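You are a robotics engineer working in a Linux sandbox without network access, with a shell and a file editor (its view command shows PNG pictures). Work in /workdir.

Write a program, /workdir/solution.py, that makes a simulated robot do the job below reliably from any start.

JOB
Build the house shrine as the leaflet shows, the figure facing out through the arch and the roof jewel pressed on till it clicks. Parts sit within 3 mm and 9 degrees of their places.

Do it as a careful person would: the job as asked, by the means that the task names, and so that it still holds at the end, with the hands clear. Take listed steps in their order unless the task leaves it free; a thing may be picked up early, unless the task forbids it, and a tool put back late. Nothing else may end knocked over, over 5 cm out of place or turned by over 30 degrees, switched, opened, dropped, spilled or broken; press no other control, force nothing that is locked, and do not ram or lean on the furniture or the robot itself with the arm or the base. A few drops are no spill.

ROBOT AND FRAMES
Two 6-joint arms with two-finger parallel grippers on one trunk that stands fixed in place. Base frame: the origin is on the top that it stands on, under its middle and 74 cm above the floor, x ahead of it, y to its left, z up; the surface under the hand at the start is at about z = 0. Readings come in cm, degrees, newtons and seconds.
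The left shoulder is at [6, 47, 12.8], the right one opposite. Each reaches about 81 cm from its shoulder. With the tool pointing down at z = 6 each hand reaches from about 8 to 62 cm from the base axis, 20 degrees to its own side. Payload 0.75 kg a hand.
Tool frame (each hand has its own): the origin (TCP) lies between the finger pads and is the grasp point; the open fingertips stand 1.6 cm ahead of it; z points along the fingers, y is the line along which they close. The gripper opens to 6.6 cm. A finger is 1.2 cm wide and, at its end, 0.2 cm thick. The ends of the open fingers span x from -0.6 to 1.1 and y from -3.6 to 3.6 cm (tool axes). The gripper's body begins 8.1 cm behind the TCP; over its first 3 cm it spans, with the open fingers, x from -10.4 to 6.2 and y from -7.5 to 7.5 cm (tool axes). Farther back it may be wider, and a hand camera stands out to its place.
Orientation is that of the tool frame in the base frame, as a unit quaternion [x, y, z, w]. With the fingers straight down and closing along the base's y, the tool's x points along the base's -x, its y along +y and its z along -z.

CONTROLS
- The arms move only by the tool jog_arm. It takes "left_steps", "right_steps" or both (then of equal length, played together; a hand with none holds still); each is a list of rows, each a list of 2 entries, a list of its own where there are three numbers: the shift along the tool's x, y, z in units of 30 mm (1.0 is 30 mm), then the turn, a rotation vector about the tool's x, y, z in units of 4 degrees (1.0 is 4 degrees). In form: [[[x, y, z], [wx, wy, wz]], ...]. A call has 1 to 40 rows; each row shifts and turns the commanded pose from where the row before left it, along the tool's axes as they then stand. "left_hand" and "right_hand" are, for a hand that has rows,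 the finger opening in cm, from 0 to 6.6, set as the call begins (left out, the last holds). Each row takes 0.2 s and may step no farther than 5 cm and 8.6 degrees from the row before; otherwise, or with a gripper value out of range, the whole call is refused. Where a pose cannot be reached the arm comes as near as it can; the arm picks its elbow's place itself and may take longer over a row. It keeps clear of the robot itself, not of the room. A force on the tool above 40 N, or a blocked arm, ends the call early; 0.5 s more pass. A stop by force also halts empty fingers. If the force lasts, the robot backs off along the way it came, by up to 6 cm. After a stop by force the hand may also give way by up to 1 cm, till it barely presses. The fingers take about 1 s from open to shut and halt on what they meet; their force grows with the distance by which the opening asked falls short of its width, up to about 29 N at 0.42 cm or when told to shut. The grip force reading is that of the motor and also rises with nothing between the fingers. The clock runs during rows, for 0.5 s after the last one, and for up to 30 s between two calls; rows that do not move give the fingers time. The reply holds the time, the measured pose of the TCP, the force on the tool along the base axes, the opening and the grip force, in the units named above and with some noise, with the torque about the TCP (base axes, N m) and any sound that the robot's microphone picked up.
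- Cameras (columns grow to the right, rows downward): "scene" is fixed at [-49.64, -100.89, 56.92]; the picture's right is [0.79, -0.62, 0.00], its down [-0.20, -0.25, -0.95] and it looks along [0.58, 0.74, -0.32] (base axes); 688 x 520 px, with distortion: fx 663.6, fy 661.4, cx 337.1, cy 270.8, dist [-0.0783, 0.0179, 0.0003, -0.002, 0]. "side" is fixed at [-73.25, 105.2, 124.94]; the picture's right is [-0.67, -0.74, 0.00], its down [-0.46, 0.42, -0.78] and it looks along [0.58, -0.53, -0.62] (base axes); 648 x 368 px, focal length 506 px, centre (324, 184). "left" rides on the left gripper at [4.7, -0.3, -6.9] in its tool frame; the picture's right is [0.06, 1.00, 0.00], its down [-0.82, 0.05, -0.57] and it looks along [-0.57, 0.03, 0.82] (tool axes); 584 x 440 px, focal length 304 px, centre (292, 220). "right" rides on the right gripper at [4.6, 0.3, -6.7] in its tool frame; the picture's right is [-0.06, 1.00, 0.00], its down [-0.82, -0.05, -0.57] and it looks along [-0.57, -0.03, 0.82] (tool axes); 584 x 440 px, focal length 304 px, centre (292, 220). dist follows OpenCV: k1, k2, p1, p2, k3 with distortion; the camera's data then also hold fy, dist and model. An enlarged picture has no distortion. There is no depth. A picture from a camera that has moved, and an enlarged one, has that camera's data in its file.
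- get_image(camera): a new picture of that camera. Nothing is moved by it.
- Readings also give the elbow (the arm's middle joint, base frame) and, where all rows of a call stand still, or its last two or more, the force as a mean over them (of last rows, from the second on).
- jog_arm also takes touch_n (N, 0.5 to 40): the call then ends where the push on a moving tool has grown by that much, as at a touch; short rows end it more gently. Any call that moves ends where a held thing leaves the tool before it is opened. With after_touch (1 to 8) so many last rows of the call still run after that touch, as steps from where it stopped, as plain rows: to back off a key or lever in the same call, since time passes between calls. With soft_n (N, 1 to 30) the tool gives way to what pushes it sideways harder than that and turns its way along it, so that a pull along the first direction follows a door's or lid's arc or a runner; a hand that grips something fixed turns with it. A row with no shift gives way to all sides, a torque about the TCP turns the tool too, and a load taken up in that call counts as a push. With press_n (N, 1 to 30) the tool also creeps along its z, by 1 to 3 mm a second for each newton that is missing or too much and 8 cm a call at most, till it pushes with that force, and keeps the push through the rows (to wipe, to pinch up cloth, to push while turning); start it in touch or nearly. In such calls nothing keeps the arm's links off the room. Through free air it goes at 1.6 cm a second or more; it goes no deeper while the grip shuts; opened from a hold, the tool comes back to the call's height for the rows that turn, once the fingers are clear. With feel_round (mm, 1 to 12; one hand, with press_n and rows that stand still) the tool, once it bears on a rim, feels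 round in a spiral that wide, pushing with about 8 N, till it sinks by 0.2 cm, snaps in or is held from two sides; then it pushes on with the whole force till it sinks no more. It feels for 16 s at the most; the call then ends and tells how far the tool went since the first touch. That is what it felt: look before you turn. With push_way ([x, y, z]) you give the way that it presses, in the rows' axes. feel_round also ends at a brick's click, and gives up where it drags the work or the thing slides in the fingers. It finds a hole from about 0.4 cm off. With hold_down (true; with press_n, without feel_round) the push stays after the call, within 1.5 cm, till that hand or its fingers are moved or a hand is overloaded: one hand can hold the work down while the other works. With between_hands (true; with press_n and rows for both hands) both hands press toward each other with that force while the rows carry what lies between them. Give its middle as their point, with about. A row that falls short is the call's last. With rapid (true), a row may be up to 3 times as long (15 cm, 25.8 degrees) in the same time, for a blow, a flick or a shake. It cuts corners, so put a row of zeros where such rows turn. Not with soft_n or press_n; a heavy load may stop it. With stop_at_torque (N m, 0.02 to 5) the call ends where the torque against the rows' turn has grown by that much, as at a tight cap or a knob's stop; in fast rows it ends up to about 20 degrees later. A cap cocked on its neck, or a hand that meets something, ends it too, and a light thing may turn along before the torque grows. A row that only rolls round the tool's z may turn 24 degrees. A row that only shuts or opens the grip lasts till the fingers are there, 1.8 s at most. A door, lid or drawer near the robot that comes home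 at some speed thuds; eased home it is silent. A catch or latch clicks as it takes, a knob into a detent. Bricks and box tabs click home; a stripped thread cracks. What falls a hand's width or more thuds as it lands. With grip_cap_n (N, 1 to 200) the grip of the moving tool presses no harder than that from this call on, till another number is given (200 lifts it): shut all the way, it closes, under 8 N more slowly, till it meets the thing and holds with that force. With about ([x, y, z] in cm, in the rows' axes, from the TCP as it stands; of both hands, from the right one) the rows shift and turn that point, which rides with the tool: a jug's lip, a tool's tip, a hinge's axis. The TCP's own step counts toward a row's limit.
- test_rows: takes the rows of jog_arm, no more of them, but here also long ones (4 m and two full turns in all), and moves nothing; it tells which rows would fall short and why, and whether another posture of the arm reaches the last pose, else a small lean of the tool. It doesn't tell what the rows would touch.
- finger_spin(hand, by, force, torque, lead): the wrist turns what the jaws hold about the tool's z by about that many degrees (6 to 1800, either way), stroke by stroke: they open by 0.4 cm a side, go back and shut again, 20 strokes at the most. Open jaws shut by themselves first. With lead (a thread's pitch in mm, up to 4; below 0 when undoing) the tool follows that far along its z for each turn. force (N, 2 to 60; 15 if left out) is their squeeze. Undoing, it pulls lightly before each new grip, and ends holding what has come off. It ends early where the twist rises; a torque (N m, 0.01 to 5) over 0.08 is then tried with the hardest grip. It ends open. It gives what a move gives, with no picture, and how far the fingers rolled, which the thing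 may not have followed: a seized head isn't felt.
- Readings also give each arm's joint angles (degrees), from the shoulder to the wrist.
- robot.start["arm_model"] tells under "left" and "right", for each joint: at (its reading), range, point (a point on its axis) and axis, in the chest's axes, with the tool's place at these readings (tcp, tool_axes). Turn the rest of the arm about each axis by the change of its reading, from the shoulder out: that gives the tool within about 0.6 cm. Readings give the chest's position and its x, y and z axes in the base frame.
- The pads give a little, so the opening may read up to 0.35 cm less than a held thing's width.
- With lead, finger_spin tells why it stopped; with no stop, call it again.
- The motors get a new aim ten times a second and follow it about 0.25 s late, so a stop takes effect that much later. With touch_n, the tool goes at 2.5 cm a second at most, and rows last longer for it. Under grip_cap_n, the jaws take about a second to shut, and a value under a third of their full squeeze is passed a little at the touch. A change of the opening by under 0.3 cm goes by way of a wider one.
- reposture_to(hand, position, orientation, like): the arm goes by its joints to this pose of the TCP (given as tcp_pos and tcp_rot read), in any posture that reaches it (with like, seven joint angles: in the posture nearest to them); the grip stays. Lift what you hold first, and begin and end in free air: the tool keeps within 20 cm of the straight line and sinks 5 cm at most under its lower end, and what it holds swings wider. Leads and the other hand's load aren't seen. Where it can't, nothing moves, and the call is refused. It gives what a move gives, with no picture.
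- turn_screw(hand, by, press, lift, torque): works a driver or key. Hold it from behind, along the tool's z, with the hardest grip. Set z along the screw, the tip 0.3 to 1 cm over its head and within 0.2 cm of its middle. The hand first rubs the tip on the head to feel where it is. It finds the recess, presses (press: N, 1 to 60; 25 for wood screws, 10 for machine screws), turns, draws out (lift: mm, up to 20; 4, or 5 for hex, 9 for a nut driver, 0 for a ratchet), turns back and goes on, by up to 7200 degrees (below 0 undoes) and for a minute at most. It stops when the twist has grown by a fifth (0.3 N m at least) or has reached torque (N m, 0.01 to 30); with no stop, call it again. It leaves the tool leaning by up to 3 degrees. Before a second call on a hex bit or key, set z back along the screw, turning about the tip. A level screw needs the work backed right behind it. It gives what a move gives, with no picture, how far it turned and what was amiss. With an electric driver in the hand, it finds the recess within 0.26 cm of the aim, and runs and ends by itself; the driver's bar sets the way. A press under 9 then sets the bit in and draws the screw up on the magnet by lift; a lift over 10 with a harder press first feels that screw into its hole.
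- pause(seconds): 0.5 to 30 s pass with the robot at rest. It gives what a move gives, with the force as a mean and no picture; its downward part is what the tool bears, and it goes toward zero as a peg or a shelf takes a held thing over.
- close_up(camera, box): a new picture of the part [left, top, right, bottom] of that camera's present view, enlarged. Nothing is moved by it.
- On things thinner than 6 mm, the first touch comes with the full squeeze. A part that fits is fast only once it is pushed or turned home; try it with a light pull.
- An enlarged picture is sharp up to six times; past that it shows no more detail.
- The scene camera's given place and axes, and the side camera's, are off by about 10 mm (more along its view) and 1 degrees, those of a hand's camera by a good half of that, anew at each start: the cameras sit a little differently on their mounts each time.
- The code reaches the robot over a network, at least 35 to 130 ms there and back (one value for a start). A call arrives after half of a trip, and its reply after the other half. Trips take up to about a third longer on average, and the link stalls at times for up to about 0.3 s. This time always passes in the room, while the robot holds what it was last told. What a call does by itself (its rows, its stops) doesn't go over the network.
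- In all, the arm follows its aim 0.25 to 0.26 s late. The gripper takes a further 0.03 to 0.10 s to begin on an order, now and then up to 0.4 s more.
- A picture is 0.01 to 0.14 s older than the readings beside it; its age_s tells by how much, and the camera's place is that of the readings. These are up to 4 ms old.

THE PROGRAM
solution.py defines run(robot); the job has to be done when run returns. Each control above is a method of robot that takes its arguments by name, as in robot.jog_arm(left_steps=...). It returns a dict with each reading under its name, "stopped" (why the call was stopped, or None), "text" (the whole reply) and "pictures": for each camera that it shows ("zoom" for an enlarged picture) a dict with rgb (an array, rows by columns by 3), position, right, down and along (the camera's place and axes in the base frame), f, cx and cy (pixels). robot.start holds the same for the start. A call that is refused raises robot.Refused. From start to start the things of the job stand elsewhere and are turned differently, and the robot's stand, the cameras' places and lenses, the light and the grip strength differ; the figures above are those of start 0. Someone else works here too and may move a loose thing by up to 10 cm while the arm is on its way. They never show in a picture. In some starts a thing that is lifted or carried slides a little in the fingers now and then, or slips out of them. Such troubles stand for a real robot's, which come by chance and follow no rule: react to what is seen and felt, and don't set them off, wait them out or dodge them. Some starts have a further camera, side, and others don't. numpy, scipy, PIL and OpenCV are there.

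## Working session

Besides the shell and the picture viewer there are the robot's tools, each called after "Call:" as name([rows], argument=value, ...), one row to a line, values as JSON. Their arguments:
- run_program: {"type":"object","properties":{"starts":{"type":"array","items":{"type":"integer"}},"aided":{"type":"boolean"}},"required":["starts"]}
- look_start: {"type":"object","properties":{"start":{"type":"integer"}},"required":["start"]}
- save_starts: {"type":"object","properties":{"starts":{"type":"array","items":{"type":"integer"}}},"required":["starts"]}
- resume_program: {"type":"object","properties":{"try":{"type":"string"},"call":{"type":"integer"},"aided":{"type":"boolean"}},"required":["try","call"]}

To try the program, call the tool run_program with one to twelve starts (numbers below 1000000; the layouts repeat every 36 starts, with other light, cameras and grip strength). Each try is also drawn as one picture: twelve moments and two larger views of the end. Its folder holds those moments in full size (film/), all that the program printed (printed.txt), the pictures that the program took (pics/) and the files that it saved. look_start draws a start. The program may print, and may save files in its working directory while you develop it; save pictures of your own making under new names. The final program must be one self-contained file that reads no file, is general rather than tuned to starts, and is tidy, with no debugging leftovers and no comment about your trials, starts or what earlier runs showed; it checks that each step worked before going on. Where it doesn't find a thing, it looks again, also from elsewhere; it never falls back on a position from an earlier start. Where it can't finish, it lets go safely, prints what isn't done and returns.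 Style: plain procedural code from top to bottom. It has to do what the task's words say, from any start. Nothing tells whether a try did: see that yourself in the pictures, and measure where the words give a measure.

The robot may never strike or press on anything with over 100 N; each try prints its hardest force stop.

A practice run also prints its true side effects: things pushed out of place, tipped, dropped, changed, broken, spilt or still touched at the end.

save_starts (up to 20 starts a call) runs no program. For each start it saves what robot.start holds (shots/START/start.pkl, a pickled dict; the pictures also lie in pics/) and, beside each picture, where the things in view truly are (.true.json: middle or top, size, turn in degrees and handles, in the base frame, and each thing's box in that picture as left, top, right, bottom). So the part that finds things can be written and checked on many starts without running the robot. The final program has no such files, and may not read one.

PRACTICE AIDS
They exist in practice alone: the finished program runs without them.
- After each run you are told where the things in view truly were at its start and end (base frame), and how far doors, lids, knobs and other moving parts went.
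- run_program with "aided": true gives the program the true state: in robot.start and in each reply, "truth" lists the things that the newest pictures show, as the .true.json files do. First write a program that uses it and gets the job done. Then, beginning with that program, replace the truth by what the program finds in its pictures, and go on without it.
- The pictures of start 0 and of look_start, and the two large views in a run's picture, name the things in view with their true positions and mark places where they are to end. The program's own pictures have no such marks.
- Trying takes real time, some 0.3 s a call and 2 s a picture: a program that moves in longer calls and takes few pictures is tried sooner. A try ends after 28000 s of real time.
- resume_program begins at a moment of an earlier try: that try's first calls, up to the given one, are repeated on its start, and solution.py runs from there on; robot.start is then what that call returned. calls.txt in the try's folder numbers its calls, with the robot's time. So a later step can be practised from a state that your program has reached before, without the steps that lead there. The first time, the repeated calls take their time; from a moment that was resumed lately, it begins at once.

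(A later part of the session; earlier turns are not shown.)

Call:
run_program(starts=[0,36,72,108,144,180])

```text
start 0: the program ran to its end; ended at 332 s after 156 calls; force stops 0; side effects: none; picture: runs/017_start0/film.png
truly, at the start (base frame, cm): shrine base middle [17.3, 3.4, 1.7], turned -88.0 degrees; lotus seat middle [37.3, 0.4, 1.3], turned -165.0 degrees; robed figure middle [47.5, -1.9, 3.7], turned -47.0 degrees; leaf halo middle [32.0, -29.4, 6.6], turned -7.0 degrees; lattice panel middle [34.1, -11.7, 6.5], turned -7.0 degrees; arch panel middle [33.6, -16.1, 6.5], turned -7.0 degrees; lattice panel middle [33.1, -20.5, 6.5], turned -7.0 degrees; plain panel middle [32.6, -24.8, 6.5], turned -7.0 degrees; grooved post middle [17.2, 33.8, 8.0], turned -68.0 degrees; grooved post middle [19.0, 29.1, 8.0], turned -68.0 degrees; grooved post middle [20.9, 24.5, 8.0], turned -68.0 degrees; grooved post middle [22.8, 19.8, 8.0], turned -68.0 degrees; ceiling board middle [42.1, 22.8, 1.2], turned -107.0 degrees; shrine roof middle [42.6, 44.2, 3.0], turned -51.0 degrees; candlestick middle [31.4, 1.8, 3.2], turned -53.0 degrees; candlestick middle [60.2, -25.0, 3.2], turned 144.0 degrees
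truly, at the end (base frame, cm): shrine base middle [17.3, 3.4, 1.7], turned -88.0 degrees; lotus seat middle [37.3, 0.4, 1.3], turned -165.0 degrees; robed figure middle [47.5, -1.9, 3.7], turned -47.0 degrees; leaf halo middle [32.0, -29.4, 6.6], turned -7.0 degrees; lattice panel middle [34.1, -11.7, 6.5], turned -7.0 degrees; arch panel middle [33.6, -16.1, 6.5], turned -7.0 degrees; lattice panel middle [33.1, -20.5, 6.5], turned -7.0 degrees; plain panel middle [32.6, -24.8, 6.5], turned -7.0 degrees; grooved post middle [17.2, 33.8, 8.0], turned -68.0 degrees; grooved post middle [19.0, 29.1, 8.0], turned -68.0 degrees; grooved post middle [20.9, 24.5, 8.0], turned -68.0 degrees; grooved post middle [22.8, 19.8, 8.0], turned -68.0 degrees; ceiling board middle [42.1, 22.8, 1.2], turned -107.0 degrees; shrine roof middle [42.6, 44.2, 3.0], turned -51.0 degrees; candlestick middle [31.4, 1.8, 3.2], turned -53.0 degrees; candlestick middle [60.2, -25.0, 3.2], turned 144.0 degrees

start 36: the program ran to its end; ended at 334 s after 159 calls; force stops 0; side effects: none; picture: runs/017_start36/film.png
truly, at the start (base frame, cm): shrine base middle [17.3, 3.4, 1.7], turned -88.0 degrees; lotus seat middle [37.3, 0.4, 1.3], turned -165.0 degrees; robed figure middle [47.5, -1.9, 3.7], turned -47.0 degrees; leaf halo middle [32.0, -29.4, 6.6], turned -7.0 degrees; lattice panel middle [34.1, -11.7, 6.5], turned -7.0 degrees; arch panel middle [33.6, -16.1, 6.5], turned -7.0 degrees; lattice panel middle [33.1, -20.5, 6.5], turned -7.0 degrees; plain panel middle [32.6, -24.9, 6.5], turned -7.0 degrees; grooved post middle [17.2, 33.7, 8.0], turned -68.0 degrees; grooved post middle [19.1, 29.1, 8.0], turned -68.0 degrees; grooved post middle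 [20.9, 24.5, 8.0], turned -68.0 degrees; grooved post middle [22.8, 19.8, 8.0], turned -68.0 degrees; ceiling board middle [42.1, 22.8, 1.2], turned -107.0 degrees; shrine roof middle [42.6, 44.2, 3.0], turned -51.0 degrees; candlestick middle [31.4, 1.8, 3.2], turned -53.0 degrees; candlestick middle [60.1, -25.0, 3.2], turned 144.0 degrees
truly, at the end (base frame, cm): shrine base middle [17.3, 3.4, 1.7], turned -88.0 degrees; lotus seat middle [37.3, 0.4, 1.3], turned -165.0 degrees; robed figure middle [47.5, -1.9, 3.7], turned -47.0 degrees; leaf halo middle [32.0, -29.4, 6.6], turned -7.0 degrees; lattice panel middle [34.1, -11.7, 6.5], turned -7.0 degrees; arch panel middle [33.6, -16.1, 6.5], turned -7.0 degrees; lattice panel middle [33.1, -20.5, 6.5], turned -7.0 degrees; plain panel middle [32.6, -24.9, 6.5], turned -7.0 degrees; grooved post middle [17.2, 33.7, 8.0], turned -68.0 degrees; grooved post middle [19.1, 29.1, 8.0], turned -68.0 degrees; grooved post middle [20.9, 24.5, 8.0], turned -68.0 degrees; grooved post middle [22.8, 19.8, 8.0], turned -68.0 degrees; ceiling board middle [42.1, 22.8, 1.2], turned -107.0 degrees; shrine roof middle [42.6, 44.2, 3.0], turned -51.0 degrees; candlestick middle [31.4, 1.8, 3.2], turned -53.0 degrees; candlestick middle [60.1, -25.0, 3.2], turned 144.0 degrees

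start 72: the program ran to its end; ended at 331 s after 201 calls; force stops 0; side effects: none; picture: runs/017_start72/film.png
truly, at the start (base frame, cm): shrine base middle [17.3, 3.4, 1.7], turned -88.0 degrees; lotus seat middle [37.3, 0.4, 1.3], turned -165.0 degrees; robed figure middle [47.5, -1.9, 3.7], turned -47.0 degrees; leaf halo middle [32.0, -29.4, 6.6], turned -7.0 degrees; lattice panel middle [34.1, -11.7, 6.5], turned -7.0 degrees; arch panel middle [33.6, -16.1, 6.5], turned -7.0 degrees; lattice panel middle [33.1, -20.5, 6.5], turned -7.0 degrees; plain panel middle [32.6, -24.9, 6.5], turned -7.0 degrees; grooved post middle [17.2, 33.7, 8.0], turned -68.0 degrees; grooved post middle [19.1, 29.1, 8.0], turned -68.0 degrees; grooved post middle [20.9, 24.5, 8.0], turned -68.0 degrees; grooved post middle [22.8, 19.8, 8.0], turned -68.0 degrees; ceiling board middle [42.1, 22.8, 1.2], turned -107.0 degrees; shrine roof middle [42.6, 44.2, 3.0], turned -51.0 degrees; candlestick middle [31.4, 1.8, 3.2], turned -53.0 degrees; candlestick middle [60.1, -25.0, 3.2], turned 144.0 degrees
truly, at the end (base frame, cm): shrine base middle [17.3, 3.4, 1.7], turned -88.0 degrees; lotus seat middle [37.3, 0.4, 1.3], turned -165.0 degrees; robed figure middle [47.5, -1.9, 3.7], turned -47.0 degrees; leaf halo middle [32.0, -29.4, 6.6], turned -7.0 degrees; lattice panel middle [34.1, -11.7, 6.5], turned -7.0 degrees; arch panel middle [33.6, -16.1, 6.5], turned -7.0 degrees; lattice panel middle [33.1, -20.5, 6.5], turned -7.0 degrees; plain panel middle [32.6, -24.9, 6.5], turned -7.0 degrees; grooved post middle [17.2, 33.7, 8.0], turned -68.0 degrees; grooved post middle [19.1, 29.1, 8.0], turned -68.0 degrees; grooved post middle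 [20.9, 24.5, 8.0], turned -68.0 degrees; grooved post middle [22.8, 19.8, 8.0], turned -68.0 degrees; ceiling board middle [42.1, 22.8, 1.2], turned -107.0 degrees; shrine roof middle [42.6, 44.2, 3.0], turned -51.0 degrees; candlestick middle [31.4, 1.8, 3.2], turned -53.0 degrees; candlestick middle [60.1, -25.0, 3.2], turned 144.0 degrees

start 108: the program ran to its end; ended at 331 s after 177 calls; force stops 0; side effects: none; picture: runs/017_start108/film.png
truly, at the start (base frame, cm): shrine base middle [17.3, 3.4, 1.7], turned -88.0 degrees; lotus seat middle [37.3, 0.4, 1.3], turned -165.0 degrees; robed figure middle [47.5, -1.9, 3.7], turned -47.0 degrees; leaf halo middle [32.0, -29.4, 6.6], turned -7.0 degrees; lattice panel middle [34.1, -11.7, 6.5], turned -7.0 degrees; arch panel middle [33.6, -16.1, 6.5], turned -7.0 degrees; lattice panel middle [33.1, -20.5, 6.5], turned -7.0 degrees; plain panel middle [32.6, -24.8, 6.5], turned -7.0 degrees; grooved post middle [17.2, 33.8, 8.0], turned -68.0 degrees; grooved post middle [19.0, 29.1, 8.0], turned -68.0 degrees; grooved post middle [20.9, 24.5, 8.0], turned -68.0 degrees; grooved post middle [22.8, 19.8, 8.0], turned -68.0 degrees; ceiling board middle [42.1, 22.8, 1.2], turned -107.0 degrees; shrine roof middle [42.6, 44.2, 3.0], turned -51.0 degrees; candlestick middle [31.4, 1.8, 3.2], turned -53.0 degrees; candlestick middle [60.2, -25.0, 3.2], turned 144.0 degrees
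truly, at the end (base frame, cm): shrine base middle [17.3, 3.4, 1.7], turned -88.0 degrees; lotus seat middle [37.3, 0.4, 1.3], turned -165.0 degrees; robed figure middle [47.5, -1.9, 3.7], turned -47.0 degrees; leaf halo middle [32.0, -29.4, 6.6], turned -7.0 degrees; lattice panel middle [34.1, -11.7, 6.5], turned -7.0 degrees; arch panel middle [33.6, -16.1, 6.5], turned -7.0 degrees; lattice panel middle [33.1, -20.5, 6.5], turned -7.0 degrees; plain panel middle [32.6, -24.8, 6.5], turned -7.0 degrees; grooved post middle [17.2, 33.8, 8.0], turned -68.0 degrees; grooved post middle [19.0, 29.1, 8.0], turned -68.0 degrees; grooved post middle [20.9, 24.5, 8.0], turned -68.0 degrees; grooved post middle [22.8, 19.8, 8.0], turned -68.0 degrees; ceiling board middle [42.1, 22.8, 1.2], turned -107.0 degrees; shrine roof middle [42.6, 44.2, 3.0], turned -51.0 degrees; candlestick middle [31.4, 1.8, 3.2], turned -53.0 degrees; candlestick middle [60.2, -25.0, 3.2], turned 144.0 degrees

start 144: the program ran to its end; ended at 331 s after 169 calls; force stops 0; side effects: none; picture: runs/017_start144/film.png
truly, at the start (base frame, cm): shrine base middle [17.3, 3.4, 1.7], turned -88.0 degrees; lotus seat middle [37.3, 0.4, 1.3], turned -165.0 degrees; robed figure middle [47.5, -1.9, 3.7], turned -47.0 degrees; leaf halo middle [32.0, -29.4, 6.6], turned -7.0 degrees; lattice panel middle [34.1, -11.7, 6.5], turned -7.0 degrees; arch panel middle [33.6, -16.1, 6.5], turned -7.0 degrees; lattice panel middle [33.1, -20.5, 6.5], turned -7.0 degrees; plain panel middle [32.6, -24.8, 6.5], turned -7.0 degrees; grooved post middle [17.2, 33.8, 8.0], turned -68.0 degrees; grooved post middle [19.0, 29.1, 8.0], turned -68.0 degrees; grooved post middle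 [20.9, 24.5, 8.0], turned -68.0 degrees; grooved post middle [22.8, 19.8, 8.0], turned -68.0 degrees; ceiling board middle [42.1, 22.8, 1.2], turned -107.0 degrees; shrine roof middle [42.6, 44.2, 3.0], turned -51.0 degrees; candlestick middle [31.4, 1.8, 3.2], turned -53.0 degrees; candlestick middle [60.2, -25.0, 3.2], turned 144.0 degrees
truly, at the end (base frame, cm): shrine base middle [17.3, 3.4, 1.7], turned -88.0 degrees; lotus seat middle [37.3, 0.4, 1.3], turned -165.0 degrees; robed figure middle [47.5, -1.9, 3.7], turned -47.0 degrees; leaf halo middle [32.0, -29.4, 6.6], turned -7.0 degrees; lattice panel middle [34.1, -11.7, 6.5], turned -7.0 degrees; arch panel middle [33.6, -16.1, 6.5], turned -7.0 degrees; lattice panel middle [33.1, -20.5, 6.5], turned -7.0 degrees; plain panel middle [32.6, -24.8, 6.5], turned -7.0 degrees; grooved post middle [17.2, 33.8, 8.0], turned -68.0 degrees; grooved post middle [19.0, 29.1, 8.0], turned -68.0 degrees; grooved post middle [20.9, 24.5, 8.0], turned -68.0 degrees; grooved post middle [22.8, 19.8, 8.0], turned -68.0 degrees; ceiling board middle [42.1, 22.8, 1.2], turned -107.0 degrees; shrine roof middle [42.6, 44.2, 3.0], turned -51.0 degrees; candlestick middle [31.4, 1.8, 3.2], turned -53.0 degrees; candlestick middle [60.2, -25.0, 3.2], turned 144.0 degrees

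start 180: the program ran to its end; ended at 330 s after 190 calls; force stops 0; side effects: none; picture: runs/017_start180/film.png
truly, at the start (base frame, cm): shrine base middle [17.3, 3.4, 1.7], turned -88.0 degrees; lotus seat middle [37.3, 0.4, 1.3], turned -165.0 degrees; robed figure middle [47.5, -1.9, 3.7], turned -47.0 degrees; leaf halo middle [32.0, -29.4, 6.6], turned -7.0 degrees; lattice panel middle [34.1, -11.7, 6.5], turned -7.0 degrees; arch panel middle [33.6, -16.1, 6.5], turned -7.0 degrees; lattice panel middle [33.1, -20.5, 6.5], turned -7.0 degrees; plain panel middle [32.6, -24.8, 6.5], turned -7.0 degrees; grooved post middle [17.2, 33.8, 8.0], turned -68.0 degrees; grooved post middle [19.0, 29.1, 8.0], turned -68.0 degrees; grooved post middle [20.9, 24.5, 8.0], turned -68.0 degrees; grooved post middle [22.8, 19.8, 8.0], turned -68.0 degrees; ceiling board middle [42.1, 22.8, 1.2], turned -107.0 degrees; shrine roof middle [42.6, 44.2, 3.0], turned -51.0 degrees; candlestick middle [31.4, 1.8, 3.2], turned -53.0 degrees; candlestick middle [60.2, -25.0, 3.2], turned 144.0 degrees
truly, at the end (base frame, cm): shrine base middle [17.3, 3.4, 1.7], turned -88.0 degrees; lotus seat middle [37.3, 0.4, 1.3], turned -165.0 degrees; robed figure middle [47.5, -1.9, 3.7], turned -47.0 degrees; leaf halo middle [32.0, -29.4, 6.6], turned -7.0 degrees; lattice panel middle [34.1, -11.7, 6.5], turned -7.0 degrees; arch panel middle [33.6, -16.1, 6.5], turned -7.0 degrees; lattice panel middle [33.1, -20.5, 6.5], turned -7.0 degrees; plain panel middle [32.6, -24.8, 6.5], turned -7.0 degrees; grooved post middle [17.2, 33.8, 8.0], turned -68.0 degrees; grooved post middle [19.0, 29.1, 8.0], turned -68.0 degrees; grooved post middle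 [20.9, 24.5, 8.0], turned -68.0 degrees; grooved post middle [22.8, 19.8, 8.0], turned -68.0 degrees; ceiling board middle [42.1, 22.8, 1.2], turned -107.0 degrees; shrine roof middle [42.6, 44.2, 3.0], turned -51.0 degrees; candlestick middle [31.4, 1.8, 3.2], turned -53.0 degrees; candlestick middle [60.2, -25.0, 3.2], turned 144.0 degrees
```

```bash
cd /workdir; ls; wc -l src/*.py
```

```text
dev.py
exp
mont.py
pics
runs
shots
show.py
solution.py
src
start0
t.py
tools_truth.py
  117 src/a_geom.py
   67 src/b_kin.py
  233 src/c_vision.py
   61 src/d_models.py
  135 src/e_arm.py
  202 src/f_plan.py
  179 src/g_find.py
   77 src/h_grip.py
 1071 total
```

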